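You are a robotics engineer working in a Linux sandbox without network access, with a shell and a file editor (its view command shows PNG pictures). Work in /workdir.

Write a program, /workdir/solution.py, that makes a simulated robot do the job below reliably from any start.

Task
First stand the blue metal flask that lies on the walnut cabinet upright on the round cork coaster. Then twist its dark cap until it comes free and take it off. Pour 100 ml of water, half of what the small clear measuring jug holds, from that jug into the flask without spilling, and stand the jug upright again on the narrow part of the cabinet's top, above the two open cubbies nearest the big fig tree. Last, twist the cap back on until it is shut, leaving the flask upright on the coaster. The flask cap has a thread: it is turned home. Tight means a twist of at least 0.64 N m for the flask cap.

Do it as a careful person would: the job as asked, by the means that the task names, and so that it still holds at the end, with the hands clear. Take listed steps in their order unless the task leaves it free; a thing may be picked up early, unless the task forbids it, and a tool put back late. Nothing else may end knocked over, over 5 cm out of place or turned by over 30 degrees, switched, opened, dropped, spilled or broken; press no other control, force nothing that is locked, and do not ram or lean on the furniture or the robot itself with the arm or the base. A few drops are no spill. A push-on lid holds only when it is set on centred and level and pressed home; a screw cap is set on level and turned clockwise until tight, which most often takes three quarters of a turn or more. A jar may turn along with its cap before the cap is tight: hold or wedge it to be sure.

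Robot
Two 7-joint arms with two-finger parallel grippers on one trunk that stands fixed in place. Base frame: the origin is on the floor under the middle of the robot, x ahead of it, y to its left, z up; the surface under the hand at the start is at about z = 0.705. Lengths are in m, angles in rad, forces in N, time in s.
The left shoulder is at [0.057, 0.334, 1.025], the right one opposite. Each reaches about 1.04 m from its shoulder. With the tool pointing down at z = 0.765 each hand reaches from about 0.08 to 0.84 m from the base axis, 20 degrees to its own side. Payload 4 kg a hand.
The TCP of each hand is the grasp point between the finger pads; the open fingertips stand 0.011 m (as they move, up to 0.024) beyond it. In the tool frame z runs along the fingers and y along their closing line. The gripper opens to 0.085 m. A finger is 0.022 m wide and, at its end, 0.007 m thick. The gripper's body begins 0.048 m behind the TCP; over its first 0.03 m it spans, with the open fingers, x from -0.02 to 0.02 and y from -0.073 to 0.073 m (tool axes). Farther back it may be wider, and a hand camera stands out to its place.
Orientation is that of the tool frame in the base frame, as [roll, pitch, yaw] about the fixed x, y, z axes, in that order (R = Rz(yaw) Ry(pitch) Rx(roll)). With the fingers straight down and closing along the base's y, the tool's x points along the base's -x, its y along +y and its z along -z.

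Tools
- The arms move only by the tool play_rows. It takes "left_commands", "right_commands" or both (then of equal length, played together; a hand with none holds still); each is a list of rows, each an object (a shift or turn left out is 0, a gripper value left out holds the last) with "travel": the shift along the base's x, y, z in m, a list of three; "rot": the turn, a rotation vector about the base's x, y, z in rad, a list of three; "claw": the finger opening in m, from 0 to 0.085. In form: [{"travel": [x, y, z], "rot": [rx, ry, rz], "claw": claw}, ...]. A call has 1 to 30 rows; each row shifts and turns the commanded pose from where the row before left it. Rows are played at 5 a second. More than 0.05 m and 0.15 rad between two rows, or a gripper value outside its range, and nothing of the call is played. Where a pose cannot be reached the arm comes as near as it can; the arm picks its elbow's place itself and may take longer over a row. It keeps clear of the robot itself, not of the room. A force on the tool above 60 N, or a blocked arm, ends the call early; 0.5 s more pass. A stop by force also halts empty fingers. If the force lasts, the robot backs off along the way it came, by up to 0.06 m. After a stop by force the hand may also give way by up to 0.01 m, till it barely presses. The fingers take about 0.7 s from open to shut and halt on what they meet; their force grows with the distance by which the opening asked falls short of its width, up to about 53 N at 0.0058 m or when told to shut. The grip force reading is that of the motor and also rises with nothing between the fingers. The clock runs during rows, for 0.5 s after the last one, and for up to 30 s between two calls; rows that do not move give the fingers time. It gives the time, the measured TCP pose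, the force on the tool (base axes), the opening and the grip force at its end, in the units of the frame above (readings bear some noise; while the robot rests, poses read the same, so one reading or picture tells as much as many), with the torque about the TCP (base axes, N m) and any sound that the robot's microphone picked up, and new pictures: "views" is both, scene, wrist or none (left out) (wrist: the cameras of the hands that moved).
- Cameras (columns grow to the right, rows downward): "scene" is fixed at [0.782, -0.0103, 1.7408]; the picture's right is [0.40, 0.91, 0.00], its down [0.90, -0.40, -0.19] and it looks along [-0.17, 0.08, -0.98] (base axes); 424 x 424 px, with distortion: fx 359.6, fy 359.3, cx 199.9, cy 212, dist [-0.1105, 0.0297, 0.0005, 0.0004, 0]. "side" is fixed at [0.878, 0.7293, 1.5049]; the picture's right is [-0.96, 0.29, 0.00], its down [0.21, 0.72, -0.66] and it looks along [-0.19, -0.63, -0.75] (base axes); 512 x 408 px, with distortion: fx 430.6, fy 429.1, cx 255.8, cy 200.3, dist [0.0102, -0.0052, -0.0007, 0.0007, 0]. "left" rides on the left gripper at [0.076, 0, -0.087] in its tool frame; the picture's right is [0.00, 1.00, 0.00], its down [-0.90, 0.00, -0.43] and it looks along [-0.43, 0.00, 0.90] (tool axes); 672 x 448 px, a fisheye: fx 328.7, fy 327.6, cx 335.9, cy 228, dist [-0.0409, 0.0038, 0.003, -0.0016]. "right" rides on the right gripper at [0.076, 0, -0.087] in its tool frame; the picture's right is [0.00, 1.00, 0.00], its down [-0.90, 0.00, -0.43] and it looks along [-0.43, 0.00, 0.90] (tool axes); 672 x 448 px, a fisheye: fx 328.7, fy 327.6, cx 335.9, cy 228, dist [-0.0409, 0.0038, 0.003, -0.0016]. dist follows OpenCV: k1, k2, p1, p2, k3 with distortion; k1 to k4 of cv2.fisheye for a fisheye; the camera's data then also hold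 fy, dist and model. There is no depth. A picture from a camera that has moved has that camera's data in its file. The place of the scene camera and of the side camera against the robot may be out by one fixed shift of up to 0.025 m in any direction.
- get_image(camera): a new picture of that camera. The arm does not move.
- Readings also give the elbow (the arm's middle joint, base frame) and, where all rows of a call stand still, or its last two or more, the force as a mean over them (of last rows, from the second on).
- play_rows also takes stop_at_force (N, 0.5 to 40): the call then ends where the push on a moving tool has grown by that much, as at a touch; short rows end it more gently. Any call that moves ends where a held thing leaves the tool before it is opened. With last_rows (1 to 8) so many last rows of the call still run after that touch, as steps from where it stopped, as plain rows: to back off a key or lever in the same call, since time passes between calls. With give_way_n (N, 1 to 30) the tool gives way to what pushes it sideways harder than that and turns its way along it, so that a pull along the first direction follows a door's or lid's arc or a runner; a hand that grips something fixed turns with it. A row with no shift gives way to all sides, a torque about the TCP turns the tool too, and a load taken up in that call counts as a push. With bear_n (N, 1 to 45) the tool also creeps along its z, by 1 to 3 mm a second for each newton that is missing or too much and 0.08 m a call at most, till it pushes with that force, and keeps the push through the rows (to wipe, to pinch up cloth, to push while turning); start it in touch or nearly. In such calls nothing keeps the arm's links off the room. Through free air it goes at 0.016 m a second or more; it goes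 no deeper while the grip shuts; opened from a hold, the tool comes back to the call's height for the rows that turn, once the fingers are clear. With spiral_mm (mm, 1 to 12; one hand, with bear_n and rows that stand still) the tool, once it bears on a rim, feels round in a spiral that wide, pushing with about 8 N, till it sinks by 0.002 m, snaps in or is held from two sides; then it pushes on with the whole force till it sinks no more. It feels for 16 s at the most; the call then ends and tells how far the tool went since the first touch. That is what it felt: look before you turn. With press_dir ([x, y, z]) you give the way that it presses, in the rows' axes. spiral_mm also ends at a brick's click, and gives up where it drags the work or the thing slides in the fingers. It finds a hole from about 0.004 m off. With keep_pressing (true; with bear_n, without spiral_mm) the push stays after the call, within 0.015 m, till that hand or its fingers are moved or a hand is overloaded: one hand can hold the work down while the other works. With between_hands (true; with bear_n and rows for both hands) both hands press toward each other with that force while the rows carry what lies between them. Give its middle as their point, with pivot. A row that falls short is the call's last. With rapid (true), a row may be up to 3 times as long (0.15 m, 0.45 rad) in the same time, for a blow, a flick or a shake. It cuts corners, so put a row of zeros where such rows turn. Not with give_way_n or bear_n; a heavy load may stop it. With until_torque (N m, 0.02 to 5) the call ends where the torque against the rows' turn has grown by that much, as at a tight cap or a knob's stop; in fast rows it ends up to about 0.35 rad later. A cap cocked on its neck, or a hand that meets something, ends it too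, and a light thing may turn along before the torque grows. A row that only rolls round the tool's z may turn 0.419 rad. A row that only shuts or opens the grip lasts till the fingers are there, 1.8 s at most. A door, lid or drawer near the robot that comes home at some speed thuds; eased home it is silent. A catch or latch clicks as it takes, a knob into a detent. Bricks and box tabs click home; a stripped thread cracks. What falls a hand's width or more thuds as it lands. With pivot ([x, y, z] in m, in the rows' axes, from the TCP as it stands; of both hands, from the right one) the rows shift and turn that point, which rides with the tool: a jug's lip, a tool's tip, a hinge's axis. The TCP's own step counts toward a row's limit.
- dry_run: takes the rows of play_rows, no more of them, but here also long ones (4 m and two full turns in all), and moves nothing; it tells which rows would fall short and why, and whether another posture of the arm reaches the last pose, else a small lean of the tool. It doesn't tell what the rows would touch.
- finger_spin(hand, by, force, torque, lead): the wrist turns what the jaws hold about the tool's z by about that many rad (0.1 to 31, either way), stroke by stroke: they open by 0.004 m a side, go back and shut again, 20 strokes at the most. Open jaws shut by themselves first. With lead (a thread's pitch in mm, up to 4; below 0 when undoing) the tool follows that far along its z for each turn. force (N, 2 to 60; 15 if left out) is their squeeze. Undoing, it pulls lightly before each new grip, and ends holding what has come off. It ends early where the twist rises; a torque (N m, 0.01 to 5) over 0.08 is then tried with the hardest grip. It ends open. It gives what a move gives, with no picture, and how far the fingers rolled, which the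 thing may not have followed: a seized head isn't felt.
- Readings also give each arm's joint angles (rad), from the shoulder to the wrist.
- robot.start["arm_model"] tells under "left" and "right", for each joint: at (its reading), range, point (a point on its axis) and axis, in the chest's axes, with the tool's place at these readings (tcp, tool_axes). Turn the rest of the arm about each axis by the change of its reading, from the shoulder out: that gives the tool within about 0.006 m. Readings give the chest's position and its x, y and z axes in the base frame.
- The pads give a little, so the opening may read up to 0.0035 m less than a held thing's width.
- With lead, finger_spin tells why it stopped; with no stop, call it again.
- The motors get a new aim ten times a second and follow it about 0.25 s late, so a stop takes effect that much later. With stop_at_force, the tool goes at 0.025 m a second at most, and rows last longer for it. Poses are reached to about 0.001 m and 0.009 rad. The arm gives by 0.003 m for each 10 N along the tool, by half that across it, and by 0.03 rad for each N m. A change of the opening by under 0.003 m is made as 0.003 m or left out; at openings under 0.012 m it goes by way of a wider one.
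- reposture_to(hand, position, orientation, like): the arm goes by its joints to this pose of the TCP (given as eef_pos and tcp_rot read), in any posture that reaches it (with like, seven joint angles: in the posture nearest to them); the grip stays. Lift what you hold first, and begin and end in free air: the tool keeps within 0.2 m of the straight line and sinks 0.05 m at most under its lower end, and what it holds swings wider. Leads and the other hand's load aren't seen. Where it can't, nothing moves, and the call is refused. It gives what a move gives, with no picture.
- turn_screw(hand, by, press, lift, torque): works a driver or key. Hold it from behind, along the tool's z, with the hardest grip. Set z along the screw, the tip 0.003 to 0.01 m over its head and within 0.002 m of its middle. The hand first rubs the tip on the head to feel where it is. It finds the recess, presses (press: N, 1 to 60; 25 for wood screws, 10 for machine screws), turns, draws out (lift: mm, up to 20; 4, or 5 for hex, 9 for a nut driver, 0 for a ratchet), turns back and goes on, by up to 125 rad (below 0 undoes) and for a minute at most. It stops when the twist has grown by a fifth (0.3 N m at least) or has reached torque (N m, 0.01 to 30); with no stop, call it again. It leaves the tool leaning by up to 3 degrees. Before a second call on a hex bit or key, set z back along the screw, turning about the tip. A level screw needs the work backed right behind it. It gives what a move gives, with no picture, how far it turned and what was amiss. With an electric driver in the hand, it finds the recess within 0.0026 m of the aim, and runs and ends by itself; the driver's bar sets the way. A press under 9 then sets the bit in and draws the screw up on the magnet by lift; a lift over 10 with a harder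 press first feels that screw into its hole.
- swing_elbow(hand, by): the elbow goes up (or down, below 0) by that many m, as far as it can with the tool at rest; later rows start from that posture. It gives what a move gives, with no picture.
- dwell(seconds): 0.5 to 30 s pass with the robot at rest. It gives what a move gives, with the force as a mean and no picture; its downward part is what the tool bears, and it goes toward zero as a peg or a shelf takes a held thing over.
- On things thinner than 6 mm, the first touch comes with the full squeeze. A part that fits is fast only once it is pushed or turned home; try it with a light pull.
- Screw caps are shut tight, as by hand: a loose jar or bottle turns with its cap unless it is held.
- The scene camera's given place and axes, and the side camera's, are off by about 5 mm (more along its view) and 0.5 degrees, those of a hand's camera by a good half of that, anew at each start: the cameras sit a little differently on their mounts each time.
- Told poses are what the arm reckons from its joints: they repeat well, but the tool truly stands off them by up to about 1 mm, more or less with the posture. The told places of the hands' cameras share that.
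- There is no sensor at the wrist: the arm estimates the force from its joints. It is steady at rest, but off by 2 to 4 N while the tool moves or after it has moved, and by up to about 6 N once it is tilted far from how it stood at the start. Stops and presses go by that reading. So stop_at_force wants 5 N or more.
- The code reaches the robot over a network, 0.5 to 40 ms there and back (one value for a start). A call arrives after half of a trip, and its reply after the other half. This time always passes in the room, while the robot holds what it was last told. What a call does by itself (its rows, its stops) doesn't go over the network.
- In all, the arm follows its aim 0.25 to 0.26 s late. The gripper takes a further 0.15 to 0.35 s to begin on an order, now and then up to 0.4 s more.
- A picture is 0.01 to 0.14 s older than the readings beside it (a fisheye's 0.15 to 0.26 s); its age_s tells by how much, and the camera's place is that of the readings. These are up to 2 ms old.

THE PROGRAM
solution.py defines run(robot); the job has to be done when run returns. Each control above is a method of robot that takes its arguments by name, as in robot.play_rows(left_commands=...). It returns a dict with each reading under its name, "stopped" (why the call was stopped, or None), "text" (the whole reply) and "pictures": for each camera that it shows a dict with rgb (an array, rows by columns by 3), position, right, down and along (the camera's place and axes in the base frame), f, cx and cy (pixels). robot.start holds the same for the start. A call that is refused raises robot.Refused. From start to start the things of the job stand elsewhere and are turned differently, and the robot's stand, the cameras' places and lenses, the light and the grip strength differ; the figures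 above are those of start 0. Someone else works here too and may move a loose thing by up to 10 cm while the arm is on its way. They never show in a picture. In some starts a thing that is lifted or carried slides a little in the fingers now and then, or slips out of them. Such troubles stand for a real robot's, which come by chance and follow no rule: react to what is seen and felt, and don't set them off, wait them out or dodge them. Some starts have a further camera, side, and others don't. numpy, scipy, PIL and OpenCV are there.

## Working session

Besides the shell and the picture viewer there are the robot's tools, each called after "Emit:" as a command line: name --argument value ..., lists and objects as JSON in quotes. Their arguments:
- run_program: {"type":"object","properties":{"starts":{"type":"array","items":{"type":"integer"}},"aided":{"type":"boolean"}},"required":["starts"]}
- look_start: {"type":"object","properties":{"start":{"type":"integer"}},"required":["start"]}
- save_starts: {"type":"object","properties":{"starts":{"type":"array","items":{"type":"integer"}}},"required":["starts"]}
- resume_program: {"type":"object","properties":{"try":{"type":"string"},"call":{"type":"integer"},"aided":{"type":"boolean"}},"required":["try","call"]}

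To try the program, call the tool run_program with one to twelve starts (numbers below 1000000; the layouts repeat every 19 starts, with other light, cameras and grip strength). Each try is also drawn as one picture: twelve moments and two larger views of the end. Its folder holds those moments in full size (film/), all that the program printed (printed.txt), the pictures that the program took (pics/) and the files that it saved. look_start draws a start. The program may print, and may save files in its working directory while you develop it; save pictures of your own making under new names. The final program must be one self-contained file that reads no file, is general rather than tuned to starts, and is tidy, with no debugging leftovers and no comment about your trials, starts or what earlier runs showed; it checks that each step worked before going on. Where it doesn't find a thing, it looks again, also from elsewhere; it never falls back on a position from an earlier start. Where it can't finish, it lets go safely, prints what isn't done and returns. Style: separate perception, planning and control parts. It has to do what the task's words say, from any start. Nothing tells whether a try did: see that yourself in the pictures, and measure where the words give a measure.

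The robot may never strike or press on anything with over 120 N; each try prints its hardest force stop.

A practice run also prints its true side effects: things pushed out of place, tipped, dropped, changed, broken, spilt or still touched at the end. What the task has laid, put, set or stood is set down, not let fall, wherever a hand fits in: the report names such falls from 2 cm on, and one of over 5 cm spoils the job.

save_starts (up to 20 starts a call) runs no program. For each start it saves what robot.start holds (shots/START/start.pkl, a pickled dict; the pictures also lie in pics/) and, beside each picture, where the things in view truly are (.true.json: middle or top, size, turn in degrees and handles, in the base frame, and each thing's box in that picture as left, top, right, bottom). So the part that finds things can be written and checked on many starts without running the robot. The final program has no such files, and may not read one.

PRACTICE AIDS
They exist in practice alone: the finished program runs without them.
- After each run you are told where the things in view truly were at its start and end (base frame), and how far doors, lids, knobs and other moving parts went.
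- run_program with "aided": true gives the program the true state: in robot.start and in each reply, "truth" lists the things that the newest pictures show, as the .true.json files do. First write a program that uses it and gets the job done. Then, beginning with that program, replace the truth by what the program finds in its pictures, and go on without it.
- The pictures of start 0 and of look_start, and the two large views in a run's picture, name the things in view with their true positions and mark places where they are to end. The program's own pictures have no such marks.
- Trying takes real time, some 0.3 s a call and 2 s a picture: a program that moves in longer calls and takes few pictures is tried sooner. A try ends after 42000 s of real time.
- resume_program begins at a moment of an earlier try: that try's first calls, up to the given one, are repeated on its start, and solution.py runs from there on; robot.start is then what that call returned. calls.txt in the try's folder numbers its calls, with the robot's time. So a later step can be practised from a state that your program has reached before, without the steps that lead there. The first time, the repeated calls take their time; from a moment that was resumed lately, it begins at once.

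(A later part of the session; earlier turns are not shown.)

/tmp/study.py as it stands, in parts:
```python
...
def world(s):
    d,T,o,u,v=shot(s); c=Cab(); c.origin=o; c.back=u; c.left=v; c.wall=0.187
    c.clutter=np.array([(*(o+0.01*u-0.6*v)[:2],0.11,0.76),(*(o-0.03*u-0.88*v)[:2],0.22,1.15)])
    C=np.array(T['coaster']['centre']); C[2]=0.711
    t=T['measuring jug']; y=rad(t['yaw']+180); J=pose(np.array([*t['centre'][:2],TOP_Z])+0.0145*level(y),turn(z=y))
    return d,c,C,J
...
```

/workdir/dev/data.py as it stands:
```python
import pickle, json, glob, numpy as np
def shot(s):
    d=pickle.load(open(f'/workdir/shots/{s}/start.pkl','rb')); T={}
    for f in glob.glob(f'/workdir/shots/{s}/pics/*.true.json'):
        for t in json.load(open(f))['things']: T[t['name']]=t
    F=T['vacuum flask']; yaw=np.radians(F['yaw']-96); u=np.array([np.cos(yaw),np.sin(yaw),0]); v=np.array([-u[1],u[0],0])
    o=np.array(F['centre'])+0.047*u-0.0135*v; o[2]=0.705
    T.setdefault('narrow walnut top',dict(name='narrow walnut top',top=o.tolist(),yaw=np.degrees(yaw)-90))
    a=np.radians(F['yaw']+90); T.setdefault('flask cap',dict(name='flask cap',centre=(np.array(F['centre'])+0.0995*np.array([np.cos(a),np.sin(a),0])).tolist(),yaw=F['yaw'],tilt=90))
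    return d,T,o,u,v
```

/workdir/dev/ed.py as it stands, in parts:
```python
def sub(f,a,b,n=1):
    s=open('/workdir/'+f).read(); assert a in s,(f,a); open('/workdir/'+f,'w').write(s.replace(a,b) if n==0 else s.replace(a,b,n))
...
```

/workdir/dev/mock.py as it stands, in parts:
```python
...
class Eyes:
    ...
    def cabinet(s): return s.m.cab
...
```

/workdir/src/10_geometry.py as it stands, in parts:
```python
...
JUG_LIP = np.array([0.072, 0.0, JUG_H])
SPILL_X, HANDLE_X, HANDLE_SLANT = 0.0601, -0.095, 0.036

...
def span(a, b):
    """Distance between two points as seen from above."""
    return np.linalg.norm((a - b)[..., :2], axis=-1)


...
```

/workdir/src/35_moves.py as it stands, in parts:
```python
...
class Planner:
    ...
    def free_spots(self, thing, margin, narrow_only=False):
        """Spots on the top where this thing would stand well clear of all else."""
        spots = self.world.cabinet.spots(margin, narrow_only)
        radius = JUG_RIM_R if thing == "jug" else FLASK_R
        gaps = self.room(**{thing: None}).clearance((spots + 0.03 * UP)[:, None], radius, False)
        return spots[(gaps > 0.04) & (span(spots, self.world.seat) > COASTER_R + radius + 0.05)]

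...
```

```bash
cd /workdir && cat src/25_eyes.py
```

```text
# ----------------------------------------------------------------------------------------------
# Perception: finding and following the things
# ----------------------------------------------------------------------------------------------

FIXED = 1e-6


def lying(middle, yaw):
    """A flask on its side with its cap toward this bearing."""
    axis = level(yaw)
    return pose(middle - FLASK_H / 2 * axis, np.column_stack([-UP, np.cross(UP, axis), axis]))


def resting(foot, world):
    """An upright flask here, on the coaster or beside it."""
    raised = world.coaster is not None and span(foot, world.seat) < COASTER_R
    return at_height(pose(foot), TOP_Z + raised * COASTER_H)


def settled(thing, place, world):
    """A measured pose, brought to rest on the top."""
    if lies(place):
        return lying(at_height(place @ pose(FLASK_H / 2 * UP), TOP_Z + FLASK_R)[:3, 3], bearing(place[:3, 2]))
    if thing == "flask":
        return resting(apply(place, 0.1 * UP), world)
    return at_height(standing(place[:3, 3], (thing == "jug") * bearing(place[:3, 0])), TOP_Z + (thing == "coaster") * COASTER_H)


def end_for_end(flask):
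    """The lying flask the other way round, which shows nearly the same outline."""
    return lying(apply(flask, (FLASK_H / 2 + 0.009) * UP), bearing(-flask[:3, 2]))


def clears_hand(thing, places, tool):
    """Whether a held thing at these places keeps out of the hand's camera and palm."""
    front = apply(tool, [(0.095, 0, -0.085), (0.065, 0, -0.085), (0.02, 0, -0.048), (-0.02, 0, -0.048)])
    centres, radii = apply(places, SHAPES[thing][:, :3]), SHAPES[thing][:, 3:]
    return (np.linalg.norm(centres[..., None, :] - front, axis=-1) > radii - 0.007).all((-2, -1))


def rough_cabinet(views):
    """The pose of the top, with its front to the robot, whose outline best matches what the views show as wood."""
    step, half, middle = 0.01, 110, np.array([0.6, 0.0, TOP_Z])
    steps = np.arange(-half, half + 1)
    points = middle + step * np.stack(np.meshgrid(steps, steps, 0), -1)[:, :, 0]
    votes = (view.shows(points) * np.where(is_warm(view.colours(view.project(points))), 1, -2) for view in views)
    wood = np.clip(sum(votes), -1, 1).astype(np.float32)
    back, left = np.meshgrid(np.arange(-0.45, 0.27, step), np.arange(-0.54, 0.41, step))
    flat = Cabinet(np.eye(4))
    inside = flat.margin(flat.point(back, left))
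    template = (np.sign(inside) * (np.abs(inside) < 0.08)).astype(np.float32)
    matches = []
    for yaw in range(-90, 91, 2):
        turned = cv2.warpAffine(wood, cv2.getRotationMatrix2D((half, half), yaw, 1), wood.shape)
        _, score, _, (column, row) = cv2.minMaxLoc(cv2.matchTemplate(turned, template, cv2.TM_CCORR))
        shift = ((column - half) * step - back[0, 0], (row - half) * step - left[0, 0], 0)
        matches.append((score, standing(middle, rad(yaw)) @ pose(shift)))
    return max(matches, key=lambda match: match[0])[1]


def fit_cabinet(views, place, shift):
    return Fit(views, lambda values: (cabinet_edges, nudged(place, values)), (shift, shift, FIXED, FIXED, FIXED, shift))


class Eyes:
    """Calibrates the cameras, and finds the cabinet and the things in their pictures."""

    STEP, MENISCUS = 0.01, 0.0011
    FAINT, ENOUGH, SURE = 0.33, 0.46, 0.62

    def __init__(self, robot, arms):
        self.robot, self.arms, self.water = robot, arms, 0.03
        self.pictures, self.taken_at = dict(robot.start["pictures"]), 0
        scene = self.pictures["scene"]
        self.scene = pose(scene["position"], Rotation.from_matrix(np.array([scene[k] for k in ("right", "down", "along")]).T).as_matrix())
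        self.mounts = {hand: self.aligned(View(self.pictures[hand], CAMERA_MOUNT), finger_edges, np.eye(4), (0.002, 0.002, 0.0035), 0.004)
                       for hand in HANDS}

    @staticmethod
    def aligned(view, shape, place, shifts, turns):
        """The camera's true pose, from a shape whose place is known."""
        fit = Fit([view], lambda values: (shape, nudged(place, values, view.place)), (*shifts, turns, turns, turns))
        return place @ inverse(fit.pose) @ view.place if fit.score > 0.3 else view.place

    def calls(self):
        return sum(arm.calls for arm in self.arms.values())

    def views(self, cameras, world=None, thing=None):
        """Views for finding this thing; the pictures serve until an arm is told anything."""
        if self.taken_at != self.calls():
            self.arms[HANDS[0]].wait(0.5)
            self.pictures, self.taken_at = {}, self.calls()
        for camera in cameras:
            if camera not in self.pictures:
                self.pictures[camera] = self.robot.get_image(camera=camera)["pictures"][camera]
        opaque = {arm: arm.grip for arm in self.arms.values() if arm.grip and arm.grip.thing not in (thing, "jug")}
        blocks = [arm_bodies(arm.chain, arm.q, arm.opening, opaque.get(arm)) for arm in self.arms.values()]
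        blocks += [moved_balls(getattr(world, name), SHAPES[name]) for name in ("flask", "cap")
                   if world and name != thing and getattr(world, name) is not None]
        places = {"scene": self.scene, **{hand: arm.pose @ self.mounts[hand] for hand, arm in self.arms.items()}}
        close = [hand for hand, arm in self.arms.items() if arm.grip and arm.grip.thing == thing != "jug"]
        return [View(self.pictures[c], places[c], np.concatenate(blocks), 3 if c in close else 1) for c in cameras]

    def cabinet(self):
        """Finds the top, and with it corrects the place of the scene camera."""
        scene, *hands = views = self.views(["scene", *HANDS])
        fit = fit_cabinet(hands, rough_cabinet(views), 0.017)
        if fit.score < self.FAINT:
            return None
        self.scene = self.aligned(scene, cabinet_edges, fit.pose, (0.015, 0.015, 0.015), 0.006)
        return Cabinet(fit.pose)

    def refine(self, world):
        """Measures the top anew from close by, and corrects the scene camera by it and by the things on it."""
        scene, *hands = self.views(["scene", *HANDS])
        world.cabinet = Cabinet(fit_cabinet(hands, world.cabinet.frame, 0.004).pose)

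        def edges(eyes):
            parts = [(cabinet_edges, world.cabinet.frame)]
            for thing in ("coaster", "flask", "jug"):
                places = np.tile(getattr(world, thing), (len(eyes), 1, 1))
                parts.append((self.shape(thing, world, np.full(len(eyes), self.water), places), places[0]))
            return [edge.moved(place) for shape, place in parts for edge in shape(apply(inverse(place), eyes))]
        self.scene = self.aligned(scene, edges, np.eye(4), (0.015, 0.015, 0.015), 0.006)

    @staticmethod
    def shape(thing, world, water, poses):
        return {"coaster": coaster_edges, "cap": cap_edges,
                "flask": lambda eyes: flask_edges(eyes, world.capped, poses[:, 2, 2].min() < 0.7),
                "jug": lambda eyes: jug_edges(eyes, water, poses[:, 2, :3])}[thing]

    def fit(self, thing, world, views, place, spreads, centre=None):
        """The thing's pose near this place; for the jug, a seventh value moves the water in it."""
        def model(values):
            poses = nudged(place, values, centre)
            return self.shape(thing, world, self.water + values[:, 6], poses), poses
        return Fit(views, model, (*spreads, 0.007 if thing == "jug" else FIXED))

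    def fit_on_top(self, thing, world, views, place):
        middle = apply(place, (0, 0, FLASK_H / 2)) if lies(place) else place[:3, 3]
        yaw = 0.15 if thing == "jug" or lies(place) else FIXED
        return self.fit(thing, world, views, place, (0.007, 0.007, 0.0008, 0.002, 0.002, yaw), pose(middle))

    def hypotheses(self, thing, world, views, near):
        """Places on the top, anywhere or near a pose, at which the pictures show the thing's colour."""
        spots = world.cabinet.spots(0.03, step=self.STEP)
        if near is not None:
            spots = spots[span(spots, near[:3, 3]) < (0.25 if thing == "flask" else 0.14)]
        x, y, radius, _ = world.cabinet.clutter.T
        spots = spots[(np.hypot(spots[:, :1] - x, spots[:, 1:2] - y) > radius).all(1)]

        def coloured(test, *points):
            votes = [np.where(view.shows(p), 2 * test(view.colours(view.project(p))) - 1, 0) for view in views for p in points]
            return np.sum(votes, 0) > 0.5 * np.sum(np.abs(votes), 0)
        if thing != "flask":
            test, height = {"coaster": (is_cork, COASTER_H), "cap": (is_dark, CAP_H), "jug": (is_pale, self.water)}[thing]
            probes = (spots + offset for offset in ring(0.02, height, around(5)))
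            return [pose(spot + (thing == "coaster") * COASTER_H * UP) for spot in spots[coloured(test, *probes)]]
        places = [resting(spot, world) for spot in spots[coloured(is_blue, *(spots + z * UP for z in (0.08, 0.11, 0.14, 0.16)))]]
        middles = spots + FLASK_R * UP
        middles = middles[coloured(is_blue, middles)]
        for yaw in around(36):
            probes = (middles + offset * level(yaw) for offset in (-0.08, -0.05, 0.03, 0.06, 0.09))
            places += [lying(middle, yaw) for middle in middles[coloured(is_blue, *probes)]]
        return places

    def likeliest(self, thing, world, views, places, step):
        """The few of these places, which lie about a step apart, at which the pictures look most like the thing."""
        places, chosen = np.array(places), []
        total, count = np.zeros((2, len(places)))
        for view, first in itertools.product(views, range(0, len(places), 200)):
            part = places[first:first + 200]
            outline = Outline(view, self.shape(thing, world, np.full(len(part), self.water), part), part)
            width = 0.7 * step * view.focal[0] / np.median(np.linalg.norm(part[:, :3, 3] - view.place[:3, 3], axis=1))
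            total[first:first + 200] += (np.tanh(outline.responses(np.zeros(1), max(width, 1.5))[..., 0]) * outline.shown).sum(1)
            count[first:first + 200] += outline.shown.sum(1)
        for place in places[np.argsort(-total / (count + 20))]:
            if all(differs(place, earlier, 2.5 * step, 40 * step) for earlier in chosen):
                chosen.append(place)
            if len(chosen) == 6:
                break
        return chosen

    def locate(self, thing, world, camera, anywhere=False):
        """Where a thing stands or lies on the top, or None if this camera does not show it well enough."""
        views, known = self.views([camera], world, thing), getattr(world, thing)

        def unmoved(fit):
            return known is not None and not differs(fit.pose, known, 0.015, 0.2)

        def merit(fit):
            return (fit.score + 0.1 * unmoved(fit)) * (fit.count >= 35)

        def best_fit(fits, places):
            return max([*fits, *(self.fit_on_top(thing, world, views, place) for place in places)], key=merit, default=None)
        fit = best_fit([], [] if known is None else [known])
        if not fit or merit(fit) < self.SURE:
            places = self.hypotheses(thing, world, views, None if anywhere else known)
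            fit = best_fit([fit] if fit else [], self.likeliest(thing, world, views, places, self.STEP))
            if fit and thing == "jug":
                fit = best_fit([fit], [standing(fit.pose[:3, 3], yaw) for yaw in around(18)])
        if fit and lies(fit.pose):
            ends = fit, self.fit_on_top(thing, world, views, end_for_end(fit.pose))
            fit = max(ends, key=lambda end: end.evidence + 8 * unmoved(end))
        self.last = fit
        if not fit or merit(fit) < self.ENOUGH:
            return None
        return settled(thing, self.fit_on_top(thing, world, views, settled(thing, fit.pose, world)).pose, world)

    def distance(self, camera, place):
        eye = self.scene if camera == "scene" else self.arms[camera].pose @ self.mounts[camera]
        return gap(eye, place)[0]

    def capped(self, world, cameras):
        """Whether the standing flask looks more as if its cap were on it than off."""
        def evidence(capped):
            views = (self.views([camera], world, "flask") for camera in cameras)
            return sum(self.fit_on_top("flask", world.but(capped=capped), view, world.flask).evidence for view in views)
        return evidence(True) > evidence(False)

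    def gauge(self, world, camera):
        """The water (ml) in the standing jug, or None if its level does not show."""
        fit = self.fit_on_top("jug", world, self.views([camera], world, "jug"), world.jug)
        if fit.score < self.FAINT or fit.errors[6] > 0.0015:
            return None
        self.water += fit.values[6]
        return volume_to(self.water - self.MENISCUS)

    def track(self, thing, world, arm, cameras):
        """The pose of a held thing, which may have slid along the finger pads, or None.

        The cap shows little of its tilt, and a flask that is held low shows neither end; these are not measured.
        """
        views, unslid = self.views(cameras, world, thing), arm.pose @ inverse(arm.grip.unslid.tool)
        swing = 0.005 if thing == "cap" else 0.05
        sink = FIXED if arm.grip.unslid in HOLD_GRIPS else 0.005
        closing = arm.pose[:3, 1]
        across = unit(np.cross(closing, arm.held[:3, 2]))
        pads = pose(arm.pose[:3, 3], np.column_stack([across, closing, np.cross(across, closing)]))
        steps = itertools.product(range(-4, 5), range(-6, 7), range(-8, 9))
        grid = nudged(arm.held, np.array([(0.005 * x, 0, sink * z, 0, swing * a, 0) for x, z, a in steps]), pads)
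        slid = self.likeliest(thing, world, views, grid[clears_hand(thing, grid, arm.pose)], 0.005)
        spreads = (0.004, 0.001, 0.8 * sink, 0.003, swing, 0.03 if thing == "jug" else FIXED)
        fits = [self.fit(thing, world, views, place, spreads, pads) for place in (arm.held, unslid, *slid)]
        self.fits = fits
        self.last = fit = max(fits, key=lambda fit: (clears_hand(thing, fit.pose, arm.pose), fit.evidence + 4 * (fit is fits[0])))
        return fit.pose if fit.score > self.FAINT else None
```

```bash
cd /workdir && sed -i 's/SPILL_X, HANDLE_X, HANDLE_SLANT = 0.0601/SPILL_X, HANDLE_X, HANDLE_SLANT = 0.061/' src/10_geometry.py && cat src/35_moves.py
```

```text
# ----------------------------------------------------------------------------------------------
# Planning: grips, and the routes for each part of the job
# ----------------------------------------------------------------------------------------------

class Grip:
    """How a hand takes a thing: the tool's pose in the thing's frame, the opening before, and the width held."""

    def __init__(self, thing, tool, opening, width, cost=0.0, from_above=False):
        self.thing, self.tool, self.opening, self.width = thing, tool, opening, width
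        self.cost, self.from_above, self.weight, self.unslid = cost, from_above, WEIGHTS[thing], self

    @property
    def balls(self):
        return moved_balls(inverse(self.tool), SHAPES[self.thing])

    def before(self, T):
        return shifted(T, 0.07 * UP) if self.from_above else backed(T, 0.10)

    def slid_to(self, tool):
        slid = copy.copy(self)
        slid.tool = tool
        return slid


def spread(step, limit):
    """Angles about zero, the smallest first."""
    return rad(sorted(range(-limit, limit + 1, step), key=abs))


def round_grips(thing, height, pitches):
    return [Grip(thing, pose(height * UP, facing(0, rad(pitch))), FULL_OPEN, 2 * FLASK_R, 0.1 * rank)
            for rank, pitch in enumerate(pitches)]


def handle_grip(yaw, pitch, height, opening, width, cost):
    on_handle = pose((HANDLE_X, 0, height), turn(y=-HANDLE_SLANT) @ facing(rad(yaw), rad(pitch)))
    return Grip("jug", backed(on_handle, 0.006), opening, width, cost)


def rim_grip(angle, side, pitch):
    on_wall = pose((jug_radius(0.128), 0, 0.134), turn(y=rad(5)) @ facing(side * np.pi / 2, rad(pitch)))
    return Grip("jug", pose(R=turn(z=rad(angle))) @ on_wall, 0.04, 0.007, 0.3 + (60 - pitch) / 50, from_above=True)


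STAND_GRIPS = round_grips("flask", 0.14, (20, 30, 10, 40, 0))
HOLD_GRIPS = round_grips("flask", 0.06, (12, 20))
CAP_GRIPS = round_grips("cap", CAP_H - 0.016, (35, 45, 30, 60))
POUR_GRIPS = [handle_grip(yaw, pitch, 0.085, 0.032, 0.010, 0.1 * rank)
              for rank, pitch in enumerate((20, 10, 30)) for yaw in (-90, 90)]
JUG_GRIPS = ([handle_grip(0, pitch, 0.10, 0.05, 0.021, 0.0) for pitch in (30, 15, 50)] + POUR_GRIPS
             + [rim_grip(sign * angle, side, pitch) for pitch in (60, 50, 75) for angle in range(50, 151, 20)
                for sign in (1, -1) for side in (1, -1)])

# Shifts out of a tight place: away from the shoulder, to the left, and up.
OUTLETS = [(-0.03, 0, 0.12), (-0.12, 0, 0.08), (-0.10, 0, 0.22), (0, 0, 0.14), (0.06, 0, 0.13),
           (0, 0.05, 0.14), (0, -0.05, 0.14), (0.05, 0.08, 0.08), (0.05, -0.08, 0.08)]


def cap_seat(flask):
    return flask @ pose((FLASK_H - CAP_H) * UP)


def pouring_pose(flask, azimuth, tilt):
    """The jug at this tilt: its lip closes in on the mouth, and stays over it once water can run."""
    tilts = (0, rad(40), POUR_READY)
    short, above = np.interp(tilt, tilts, (0.075, 0.035, 0.008)), np.interp(tilt, tilts, (0.045, 0.035, 0.020))
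    R = turn(z=azimuth) @ turn(y=tilt)
    return pose(flask[:3, 3] + (MOUTH_H + above) * UP - short * level(azimuth) - R @ JUG_LIP, R)


class Planner:
    """Routes for one arm in a given world, past the given bodies of the other arm."""

    def __init__(self, chain, world, bodies=None):
        self.chain, self.world, self.bodies = chain, world, bodies

    def room(self, **changes):
        return Room(self.world.but(**changes), self.bodies)

    def heading(self, point):
        return bearing(point - self.chain.shoulder)

    def feasible(self, *legs):
        return Route(legs).rate(self.chain)

    def reach(self, grip, place):
        T = place @ grip.tool
        return Leg([grip.before(T), T], self.room(**{grip.thing: place}), grip.opening,
                   hand_room=self.room(**{grip.thing: None}))

    def leave(self, grip, place):
        return self.reach(grip, place).reversed()

    def carry(self, grip, places, aloft=False):
        """A thing that stands right at the wall may be lifted along it."""
        room, load_room, cabinet = self.room(**{grip.thing: None}), self.room(**{grip.thing: None}), self.world.cabinet
        from_top = places[0][2, 3] < TOP_Z + 0.04 and len(places) > 1
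        if from_top:
            shape = moved_balls(places[0], SHAPES[grip.thing])
            load_room.wall = max(room.wall, ((shape[:, :3] - cabinet.origin) @ cabinet.back + shape[:, 3]).max() + 0.013)
        return Leg([P @ grip.tool for P in places], room, grip.width, grip, None, load_room, aloft, from_top)

    def upright_ways(self, A, B):
        """Places of a thing on its way from A to B: straight, by a detour toward the arm, or over everything."""
        low = max(A[2, 3], B[2, 3], TOP_Z + 0.05)
        off_wall = -0.01 * self.world.cabinet.back * (A[2, 3] < TOP_Z + 0.02)
        a, b = shifted(at_height(A, low), off_wall), at_height(B, low)
        middle = between(a, b, [0.5])[0]
        yield 0.0, [A, a, b, B]
        for detour in (0.10, 0.20):
            yield detour, [A, a, shifted(middle, -detour * level(self.heading(middle[:3, 3]))), b, B]
        yield 0.4, [A, a, at_height(a, TOP_Z + 0.28), at_height(B, TOP_Z + 0.28), B]

    def turned_places(self, grip, foot, step, limit):
        """Upright places at this foot, by how far they turn the hand from the arm's own heading."""
        for offset in spread(step, limit):
            yield abs(offset), standing(foot, self.heading(foot) + offset - bearing(grip.tool[:3, 2]))

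    def looks(self, target, distance, dips, outward, opening):
        """Poses of an empty hand whose camera looks at the target from this distance, about this steeply."""
        for offset, (rank, dip), roll in itertools.product(spread(20, 40), enumerate(rad(dips)), (0, np.pi)):
            R = facing(self.heading(target) + self.chain.inward * outward + offset, dip - np.cos(roll) * CAMERA_DIP, roll)
            T = pose(target - R @ (CAMERA_AT + distance * CAMERA_ALONG), R)
            yield Route([Leg([T], self.room(), opening)], (0.3 + 2 * abs(outward)) * abs(offset) + 0.2 * rank)

    def stand_ups(self, grip, start):
        """Legs that take the held flask from wherever it is onto the coaster, and the hand away from it."""
        T = start @ grip.tool
        for (turned, goal), height, long_way in itertools.product(
                self.turned_places(grip, self.world.seat, 15, 45), (0.25, 0.33), (False, True)):
            swing = sweep(at_height(T, TOP_Z + height), at_height(goal @ grip.tool, TOP_Z + height), long_way)
            places = [key @ inverse(grip.tool) for key in swing]
            yield Route([self.carry(grip, [start, places[0]]), self.carry(grip, places, aloft=True),
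                         self.carry(grip, [places[-1], goal]), self.leave(grip, goal)],
                        grip.cost + 0.3 * turned, grip=grip, goal=goal)

    def flask_moves(self):
        """Take the flask, lying or standing, and stand it on the coaster."""
        flask = self.world.flask
        for grip in STAND_GRIPS:
            for place in [flask] if lies(flask) else [P for _, P in self.turned_places(grip, flask[:3, 3], 20, 40)]:
                take = self.reach(grip, place)
                if self.feasible(take):
                    moves = self.stand_ups(grip, place) if lies(flask) else self.puts(grip, place, [self.world.seat])
                    yield from best_routes(self.chain, (route.after(take) for route in moves), enough=3)

    def holds(self, station=None):
        """Take the standing flask low on its body; with a station, also carry it there."""
        for grip in HOLD_GRIPS:
            for turned, place in self.turned_places(grip, self.world.flask[:3, 3], 15, 60):
                take = self.reach(grip, place)
                if station is None:
                    yield Route([take], grip.cost + 0.2 * turned, grip=grip, place=place, goal=place)
                elif self.feasible(take):
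                    yield from (r.after(take, place=place) for r in self.puts(grip, place, [station], False))

    def twists(self, grips):
        """Strokes about the flask's axis from one turn of the hand to another, and the cap's way off its seat."""
        flask, bare = self.world.flask, self.room(flask=None)
        opened = self.room(capped=False)
        heading = self.heading(flask[:3, 3])
        for width, grip, middle in itertools.product(rad([90, 70, 50, 35, 25]), grips, spread(10, 60)):
            yaws = heading + middle + width * np.linspace(-0.5, 0.5, 5)
            keys = [cap_seat(standing(flask[:3, 3], yaw)) @ grip.tool for yaw in yaws]
            lifted = [shifted(key, 0.05 * UP) for key in keys[::-1]]
            away = shifted(lifted[-1], -0.10 * level(yaws[0]))
            strokes = Leg([grip.before(keys[0]), *keys, *keys[-2::-1], *keys[1:]], self.room(), FULL_OPEN, hand_room=bare)
            strokes.least_bend = 0.3
            yield Route([strokes,
                         Leg([keys[-1], lifted[0]], opened, grip.width, grip, bare, bare),
                         Leg([*lifted, away], opened, grip.width, grip)],
                        grip.cost + (np.pi / 2 - width) + 0.2 * abs(middle), grip=grip, yaws=(yaws[0], yaws[-1]))

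    def cap_takes(self, grips):
        """Take the cap from where it stands on the top."""
        for grip in grips:
            for turned, place in self.turned_places(grip, self.world.cap[:3, 3], 20, 60):
                yield Route([self.reach(grip, place), self.carry(grip, [place, shifted(place, 0.1 * UP)])],
                            grip.cost + 0.2 * turned, grip=grip)

    def cap_puts(self, grip):
        """Stand the held cap on the top, handy for this arm and out of the way."""
        handy = self.chain.shoulder + 0.66 * level(self.heading(self.world.seat) - self.chain.inward * rad(25))
        spots = [spot for spot in self.free_spots("cap", 0.06) if span(spot, self.world.seat) > 0.2]
        for spot in sorted(spots, key=lambda spot: span(spot, handy)):
            for turned, goal in self.turned_places(grip, spot, 30, 30):
                yield Route([self.carry(grip, [shifted(goal, 0.1 * UP), goal]), self.leave(grip, goal)],
                            0.2 * turned, grip=grip, goal=goal)

    def tilt(self, grip, azimuth):
        places = [pouring_pose(self.world.flask, azimuth, tilt) for tilt in (0, rad(40), POUR_READY, POUR_STEEPEST)]
        return Leg([P @ grip.tool for P in places], self.room(jug=None), grip.width, grip,
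                   load_room=self.room(jug=None, flask=None))

    def tilts(self, grip, start):
        """Bring the held jug to the flask and tip it."""
        for turned, place in self.turned_places(grip, self.world.flask[:3, 3], 12, 72):
            azimuth = bearing(place[:3, 0])
            tilt = self.tilt(grip, azimuth)
            if self.feasible(tilt):
                for detour, way in self.upright_ways(start, pouring_pose(self.world.flask, azimuth, 0)):
                    yield Route([self.carry(grip, way), tilt], grip.cost + detour + 0.1 * turned,
                                grip=grip, azimuth=azimuth)

    def pours(self):
        """Take the jug where it stands and pour from it."""
        for grip in POUR_GRIPS:
            take = self.reach(grip, self.world.jug)
            if self.feasible(take):
                yield from best_routes(self.chain, (r.after(take) for r in self.tilts(grip, self.world.jug)), enough=4)

    def puts(self, grip, start, goals, leave=True):
        """Stand the held thing on one of these goals: whole poses, or spots where any turn will do."""
        for rank, spot in enumerate(goals):
            for turned, goal in [(0.0, spot)] if spot.ndim == 2 else self.turned_places(grip, spot, 15, 60):
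                end = self.leave(grip, goal)
                if self.feasible(self.carry(grip, [goal]), end):
                    for detour, way in self.upright_ways(start, goal):
                        yield Route([self.carry(grip, way)] + [end] * leave,
                                    grip.cost + detour + 0.2 * turned + 0.03 * rank, grip=grip, goal=goal)

    def free_spots(self, thing, margin, narrow_only=False):
        """Spots on the top where this thing would stand well clear of all else."""
        spots = self.world.cabinet.spots(margin, narrow_only)
        radius = JUG_RIM_R if thing == "jug" else FLASK_R
        gaps = self.room(**{thing: None}).clearance((spots + 0.03 * UP)[:, None], radius, False)
        return spots[(gaps > 0.04) & (span(spots, self.world.seat) > COASTER_R + radius + 0.05)]

    def jug_spots(self):
        """Free spots on the narrow top, those near its middle first."""
        middle = self.world.cabinet.point(-0.02, 0.08)
        return sorted(self.free_spots("jug", 0.085, True), key=lambda spot: span(spot, middle))

    def jug_moves(self):
        """Take the jug and stand it on the narrow top."""
        for grip in JUG_GRIPS:
            take = self.reach(grip, self.world.jug)
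            if self.feasible(take):
                moves = self.puts(grip, self.world.jug, self.jug_spots())
                yield from best_routes(self.chain, (route.after(take) for route in moves), enough=2)

    def stagings(self, pourer):
        """Move the jug to a place and a turn from which the pourer can take it by the handle and pour."""
        jug = self.world.jug
        takes = best_routes(self.chain, (Route([self.reach(g, jug)], g.cost, grip=g) for g in JUG_GRIPS), enough=12)
        handy = pourer.chain.shoulder + 0.68 * level(pourer.heading(self.world.seat) - pourer.chain.inward * rad(22))
        spots = sorted(self.free_spots("jug", 0.085), key=lambda spot: span(spot, handy))
        for foot, side in itertools.product(spots[:40:4], POUR_GRIPS[:2]):
            for turned, goal in pourer.turned_places(side, foot, 25, 75):
                moves = (Route([take.legs[0], self.carry(take.grip, way), self.leave(take.grip, goal)],
                               take.cost + detour + 0.2 * turned, grip=take.grip, goal=goal)
                         for take in takes[:6] if self.feasible(self.leave(take.grip, goal))
                         for detour, way in self.upright_ways(jug, goal))
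                for move in best_routes(self.chain, moves, enough=3)[:1]:
                    pour = next(Planner(pourer.chain, pourer.world.but(jug=goal), pourer.bodies).pours(), None)
                    if pour:
                        move.score += pour.score
                        yield move

    def outlets(self, q, T, opening, load):
        """Straight ways from a pose into freer air: where each ends, and the posture there."""
        yield T, q
        for shift in OUTLETS:
            end = shifted(T, turn(z=self.heading(T[:3, 3])) @ shift)
            way = Route([Leg([T, end], self.room(), opening, load, escape=True)])
            if way.rate(self.chain, q):
                yield end, way.postures[-1]

    def transit(self, q, T, route, opening, load):
        """A way from the posture q and pose T to the route's start: poses, then postures (or none), then poses."""
        room = self.room()
        ends = (q, T), (route.postures[0], route.start)
        pairs = list(itertools.product(*(itertools.islice(self.outlets(*end, opening, load), 4) for end in ends)))
        pairs.sort(key=lambda pair: gap(T, pair[0][0])[0] + gap(route.start, pair[1][0])[0])
        for long_way, ((A, _), (B, _)) in itertools.product((False, True), pairs):
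            keys = [T, *sweep(A, B, long_way), route.start]
            whole = Route([Leg(keys, room, opening, load, escape=True), *route.legs], route.cost)
            if whole.rate(self.chain, q) and whole.score > route.score - 0.7:
                return keys, None, None
        for lift, ((A, a), (B, b)) in itertools.product((0.0, 0.3), pairs):
            raised = lift * np.eye(7)[1]
            stops = [a, a - raised, b - raised, b] if lift else [a, b]
            postures = np.concatenate([np.linspace(*ends, 25) for ends in zip(stops, stops[1:])])
            tools, joints, _ = self.chain.forward(postures)
            leg, arm_gaps = Leg([], room, opening, load), room.arm_clearance(joints)
            needed = np.clip(min(leg.tool_clearance(tools[[0, -1]]), *arm_gaps[[0, -1]]) - 0.008, 0.02, 0.045)
            borne = self.chain.strain(postures, joints, tools, load).max() < self.chain.LIFTS_NM
            if borne and min(leg.tool_clearance(tools), arm_gaps.min()) > needed:
                return [T, A], stops, [B, route.start]
        return None
```

View /workdir/runs/021_start70/film.png

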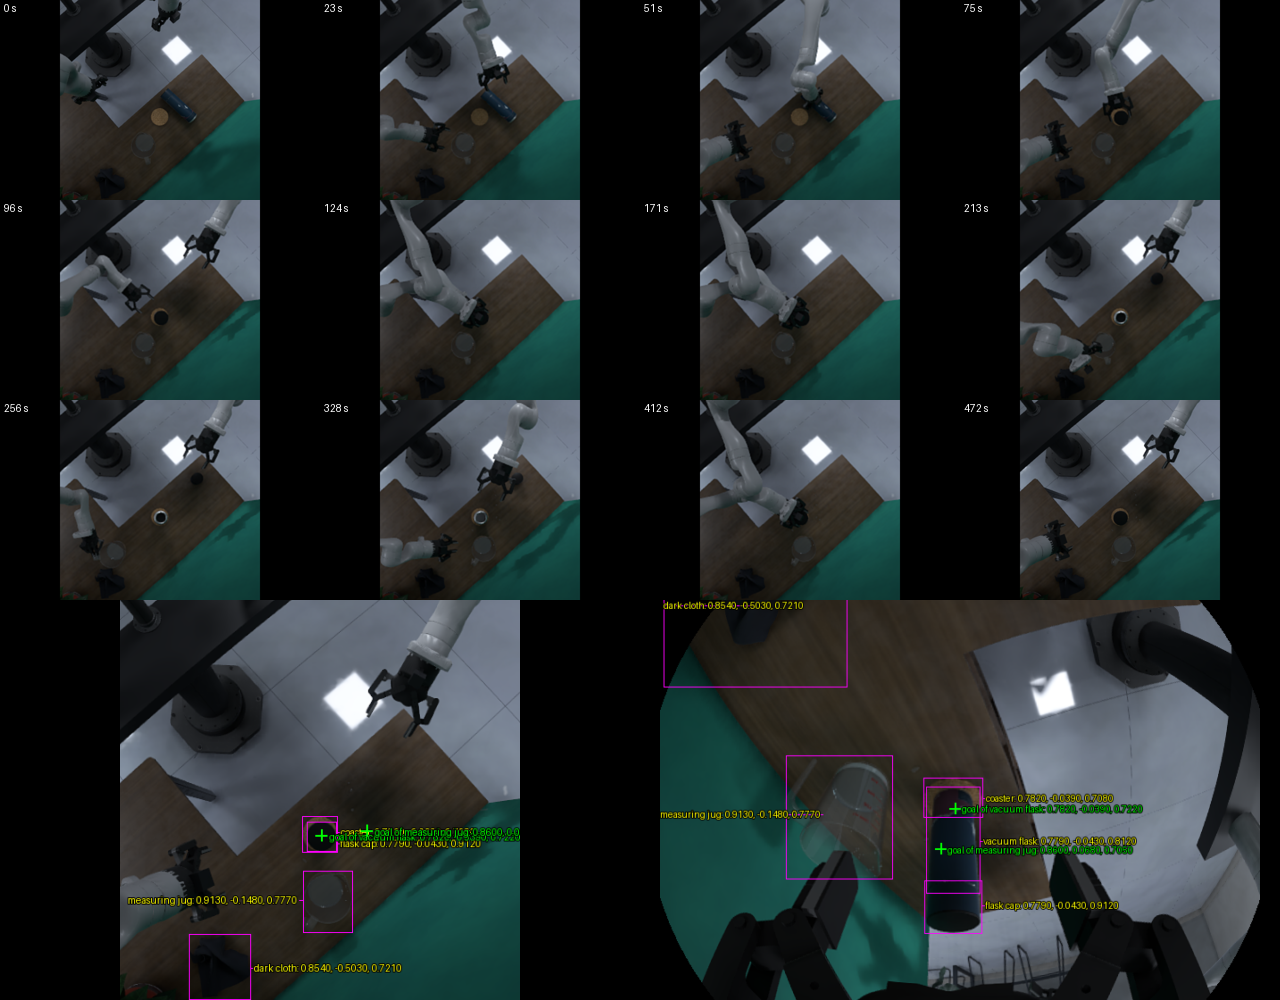

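```bash
cd /workdir && cat dev/mocks.sh && sed -n 1,200p dev/mock.py
```

```text
#!/bin/bash
# mocks.sh from to
export OMP_NUM_THREADS=1 OPENBLAS_NUM_THREADS=1; cd /workdir
python3 dev/mock.py $(seq $1 2 $2) > /tmp/s1.txt 2>&1 &
python3 dev/mock.py $(seq $(($1+1)) 2 $2) > /tmp/s2.txt 2>&1; wait
cat /tmp/s1.txt /tmp/s2.txt | sort -n | cut -c1-${3:-330}
"""kinematic stand-in for the robot, to try the job's logic offline"""
import sys,io,contextlib,time,traceback; sys.path.insert(0,'/workdir/dev')
from data import shot
import glob
for f in sorted(glob.glob('/workdir/src/[0-9]*.py'))+['/workdir/dev/aided.py']: exec(compile(open(f).read(),f,'exec'))
class Eyes:
    def __init__(s,robot,arms): s.robot,s.arms,s.m=robot,arms,robot.r; robot.arms=arms; s.water=0.03
    def cabinet(s): return s.m.cab
    def refine(s,world): pass
    def locate(s,thing,world,camera,anywhere=False): return s.m.C if thing=='coaster' else settled(thing,s.m.P[thing],world)
    def distance(s,camera,place): return 0.3
    def track(s,thing,world,arm,cameras): return None
    def gauge(s,world,camera): return volume_to(s.water)
    def capped(s,world,cameras): return not differs(s.m.P['cap'],cap_seat(s.m.P['flask']),0.015,9)

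class Refused(Exception): pass
import os; FAULT=int(os.environ.get('FAULT',0))
class Mock:
    Refused=Refused
    def __init__(s,k,rnd=None):
        d,T,o,u,v=shot(k); s.T=T; s.ch={h:Chain(d,h) for h in HANDS}; s.t=0
        s.q={h:np.array(d[h+'_joint angles']) for h in HANDS}; s.aim={h:s.fk(h) for h in HANDS}; s.op={h:0.085 for h in HANDS}; s.held={h:None for h in HANDS}
        s.P={'flask':true_pose(T,'flask'),'jug':true_pose(T,'jug')}; s.C=true_pose(T,'coaster'); s.screw=0.0; s.cab=Cabinet(standing(o,bearing(u))); s.fault=FAULT; s.n=0; s.rnd=np.random.default_rng(k+1000*FAULT)
        if rnd is not None:
            cab=Cabinet(standing(o,bearing(u)))
            while True:
                C=cab.point(rnd.uniform(-0.137,0.11),rnd.uniform(-0.3,-0.1)); J=cab.point(rnd.uniform(-0.12,0.12),rnd.uniform(-0.34,-0.18)); y=rnd.uniform(-np.pi,np.pi)
                H=J-0.1*level(y)
                if np.linalg.norm(C-J)>0.14 and np.linalg.norm(C-H)>0.075 and (H-o)@u<0.18 and (J+0.071*level(y)-o)@u<0.19: break
            s.C=pose(C+COASTER_H*UP); s.P['jug']=standing(J,y)
        s.P['cap']=cap_seat(s.P['flask']); s.start=dict(d,**s.reply()); s.start['pictures']={c:None for c in d['pictures']}
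    def fk(s,h): return s.ch[h].forward(s.q[h][None])[0][0]
    def reply(s,stopped=None):
        r=dict(stopped=stopped,time_s=s.t,pictures={})
        for h in HANDS:
            T=s.fk(h); r.update({h+'_eef_pos':T[:3,3].round(4).tolist(),h+'_tcp_rot':Rotation.from_matrix(T[:3,:3]).as_euler('xyz').tolist(),h+'_joint angles':s.q[h].tolist(),h+'_opening':s.op[h],h+'_moment':[0,0,0],
               h+'_force':[0,0,-8 if s.held[h] and s.held[h][0]=='cap' and s.screw<rad(450) and (T@s.held[h][1])[2,3]-s.P['cap'][2,3]>0.004 else 0]})
        F,J=s.P['flask'],s.P['jug']; jc=apply(J,(-0.0145,0,0.0725))
        r['truth']=[dict(name='vacuum flask',centre=apply(F,(0,0,0.1015)).round(4).tolist(),yaw=np.degrees(bearing(F[:3,2]))-90,tilt=np.degrees(lean(F))),dict(name='flask cap',centre=apply(s.P['cap'],(0,0,0.02)).round(4).tolist(),yaw=0,tilt=0),
            dict(name='coaster',centre=s.C[:3,3].tolist(),yaw=0,tilt=0),dict(name='measuring jug',centre=jc.round(4).tolist(),yaw=np.degrees(bearing(-J[:3,0])),tilt=np.degrees(lean(J)),foot_top_z=[J[2,3],0]),s.T['narrow walnut top']]
        return r
    def carry(s,h):
        if s.held[h]:
            n,G=s.held[h]; new=s.fk(h)@G
            if n=='cap' and (np.linalg.norm(new[:3,3]-cap_seat(s.P['flask'])[:3,3])<0.009 or s.screw<rad(450)):
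                d=wrap(bearing(new[:3,0])-bearing(s.P['cap'][:3,0])); s.screw=min(s.screw+d,rad(460))
                if s.screw<rad(450): new=pose(cap_seat(s.P['flask'])[:3,3]+LEAD*s.screw*UP,new[:3,:3])
            if n=='flask' and s.screw<rad(450): s.P['cap']=new@inverse(s.P['flask'])@s.P['cap']
            s.P[n]=new
    def play_rows(s,left_commands=None,right_commands=None,until_torque=None,**kw):
        h='left' if left_commands else 'right'; rows=left_commands or right_commands; assert len(rows)<=30
        for r in rows:
            tr,ro=np.array(r.get('travel',[0,0,0.])),np.array(r.get('rot',[0,0,0.])); assert np.linalg.norm(tr)<=0.05 and np.linalg.norm(ro)<=0.15,r
            s.aim[h]=pose(s.aim[h][:3,3]+tr,turn(*ro)@s.aim[h][:3,:3]); goal=s.aim[h]
            if s.held[h] and s.held[h][0]=='cap' and s.screw<rad(450): goal=shifted(goal,-max((goal@s.held[h][1])[2,3]-s.P['cap'][2,3]-0.002,0)*UP)
            q=s.q[h]; q=q-0.25*np.sign(q)*np.maximum(np.abs(q)-(s.ch[h].high-0.35),0); s.q[h]=s.ch[h].solve(q[None],goal,4)[0][0]; s.t+=0.2; s.carry(h)
            if until_torque and s.screw<0: s.aim[h]=s.fk(h); s.screw=0.0; return s.reply('torque')
            if s.fault and 'claw' not in r and not until_torque and s.rnd.random()<0.002:
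                s.aim[h]=s.fk(h); kind=s.rnd.integers(3); print('FAULT',kind,s.held[h] and s.held[h][0])
                if kind==0: return s.reply('stopped: blocked')
                if kind==1 and s.held[h] and s.held[h][0]!='jug' and (s.held[h][0]=='flask' and s.screw<1 and lies(s.P['flask']) or s.held[h][0]=='cap' and s.screw>rad(449) and span(s.P['cap'][:3,3],s.P['flask'][:3,3])>0.08 and s.cab.margin(s.P['cap'][:3,3])>0.05):
                    n=s.held[h][0]; s.held[h]=None; s.op[h]=0.0; s.P[n]=settled(n,s.P[n],World(s.cab))
                    if n=='flask': s.P['cap']=cap_seat(s.P[n])
                    return s.reply('lost')
            if 'claw' in r:
                s.t+=1; s.op[h]=r['claw']; T=s.fk(h); p=T[:3,3]
                if r['claw']>0: s.held[h]=None; continue
                c,f,j=(apply(inverse(s.P[n]),p) for n in ('cap','flask','jug'))
                n,w=('cap',0.065) if np.hypot(*c[:2])<0.02 and 0<c[2]<0.04 else ('flask',0.065) if np.hypot(*f[:2])<0.02 and 0<f[2]<0.18 else ('jug',0.0072) if abs(np.hypot(*j[:2])-0.057)<0.008 else ('jug',0.01 if abs(T[:3,1]@s.P['jug'][:3,0])>0.7 else 0.021) if abs(j[0]+0.095)<0.012 and abs(j[1])<0.012 else (None,0)
                s.op[h]=w; s.held[h]=n and (n,inverse(T)@s.P[n])
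        s.t+=0.5; return s.reply()
    def reposture_to(s,hand,position,orientation,like):
        T=pose(position,Rotation.from_euler('xyz',orientation).as_matrix()); q,miss,_=s.ch[hand].solve(np.array([like]),T,6); assert miss[0]<2e-3
        s.q[hand]=q[0]; s.aim[hand]=T; s.t+=4; s.carry(hand); return s.reply()
    def dwell(s,seconds): s.t+=seconds; return s.reply()
    def get_image(s,camera): return s.reply()
if __name__=='__main__':
    import signal
    def late(*a): Job.wind_down2,Job.wind_down=Job.wind_down,lambda s:setattr(Job,'wind_down',Job.wind_down2); raise KeyboardInterrupt
    signal.signal(signal.SIGALRM,late)
    for a in sys.argv[1:]:
        if a=='-v': continue
        k=int(a); m=Mock(k%19,np.random.default_rng(k) if k>=19 else None); out=io.StringIO(); t0=time.time()
        signal.alarm(int(os.environ.get('LIMIT',100)))
        with contextlib.redirect_stdout(out):
            try: run(m)
            except KeyboardInterrupt: print('TIMEOUT',traceback.format_exc(-30)[:0])
            except Exception: print(traceback.format_exc())
        L=out.getvalue().splitlines()
        if '-v' in sys.argv: print('\n'.join(l[:170] for l in L))
        J=m.P['jug'][:3,3]-m.cab.origin; print(k,'jug %.2f %.2f'%(J@m.cab.back,J@m.cab.left),'sim %.0f real %.0f repo %d'%(m.t,time.time()-t0,sum(' repo ' in l for l in L)),''.join(l.split()[1][:3]+l.split()[3][0]+' ' for l in L if l.startswith('STEP')),[l for l in L if not l.startswith(('  #','real','  look','STEP','  TEXT'))],flush=True)
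```

```bash
cd /workdir && cat dev/ed.py && cp src/35_moves.py /tmp/35_orig.py && python3 - <<'E'
import sys; sys.path.insert(0,'dev')
from ed import *
sub(M,"""        spots = [spot for spot in self.free_spots("cap", 0.06) if span(spot, self.world.seat) > 0.2]
        for spot in sorted(spots, key=lambda spot: span(spot, handy)):
""","""        spots = [spot for spot in self.free_spots("cap", 0.06) if span(spot, self.world.seat) > 0.2]
        for spot in sorted(spots, key=lambda spot: span(spot, handy) + (span(spot, self.world.cabinet.origin) < 0.22)):
""")
E
export OMP_NUM_THREADS=1; (python3 dev/mock.py 0 13 14 > /tmp/s1.txt &  python3 dev/mock.py 16 18 6 > /tmp/s2.txt; wait); cat /tmp/s1.txt /tmp/s2.txt
```

```text
def sub(f,a,b,n=1):
    s=open('/workdir/'+f).read(); assert a in s,(f,a); open('/workdir/'+f,'w').write(s.replace(a,b) if n==0 else s.replace(a,b,n))
J,M,C,PL,G,V,PE,EY='src/50_job.py','src/35_moves.py','src/40_control.py','src/30_plan.py','src/10_geometry.py','src/20_views.py','src/22_shapes.py','src/25_eyes.py'
CR='src/45_crew.py'
0 jug 0.05 -0.15 sim 386 real 34 repo 15 meaN shaN star oper pour pour shur Nonr  []
13 jug 0.05 -0.20 sim 361 real 28 repo 11 meaN shaN star oper pour pour shur Nonr  []
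14 jug 0.05 -0.20 sim 354 real 34 repo 10 meaN shaN star oper pour pour shur Nonr  []
16 jug 0.05 -0.15 sim 310 real 32 repo 7 meaN shaN star oper pour shur Nonr  []
18 jug 0.05 -0.20 sim 307 real 27 repo 5 meaN shaN star oper pour shur Nonr  []
6 jug 0.00 0.10 sim 491 real 20 repo 8 meaN shaN stal opel poul poul shul Nonl  []
```

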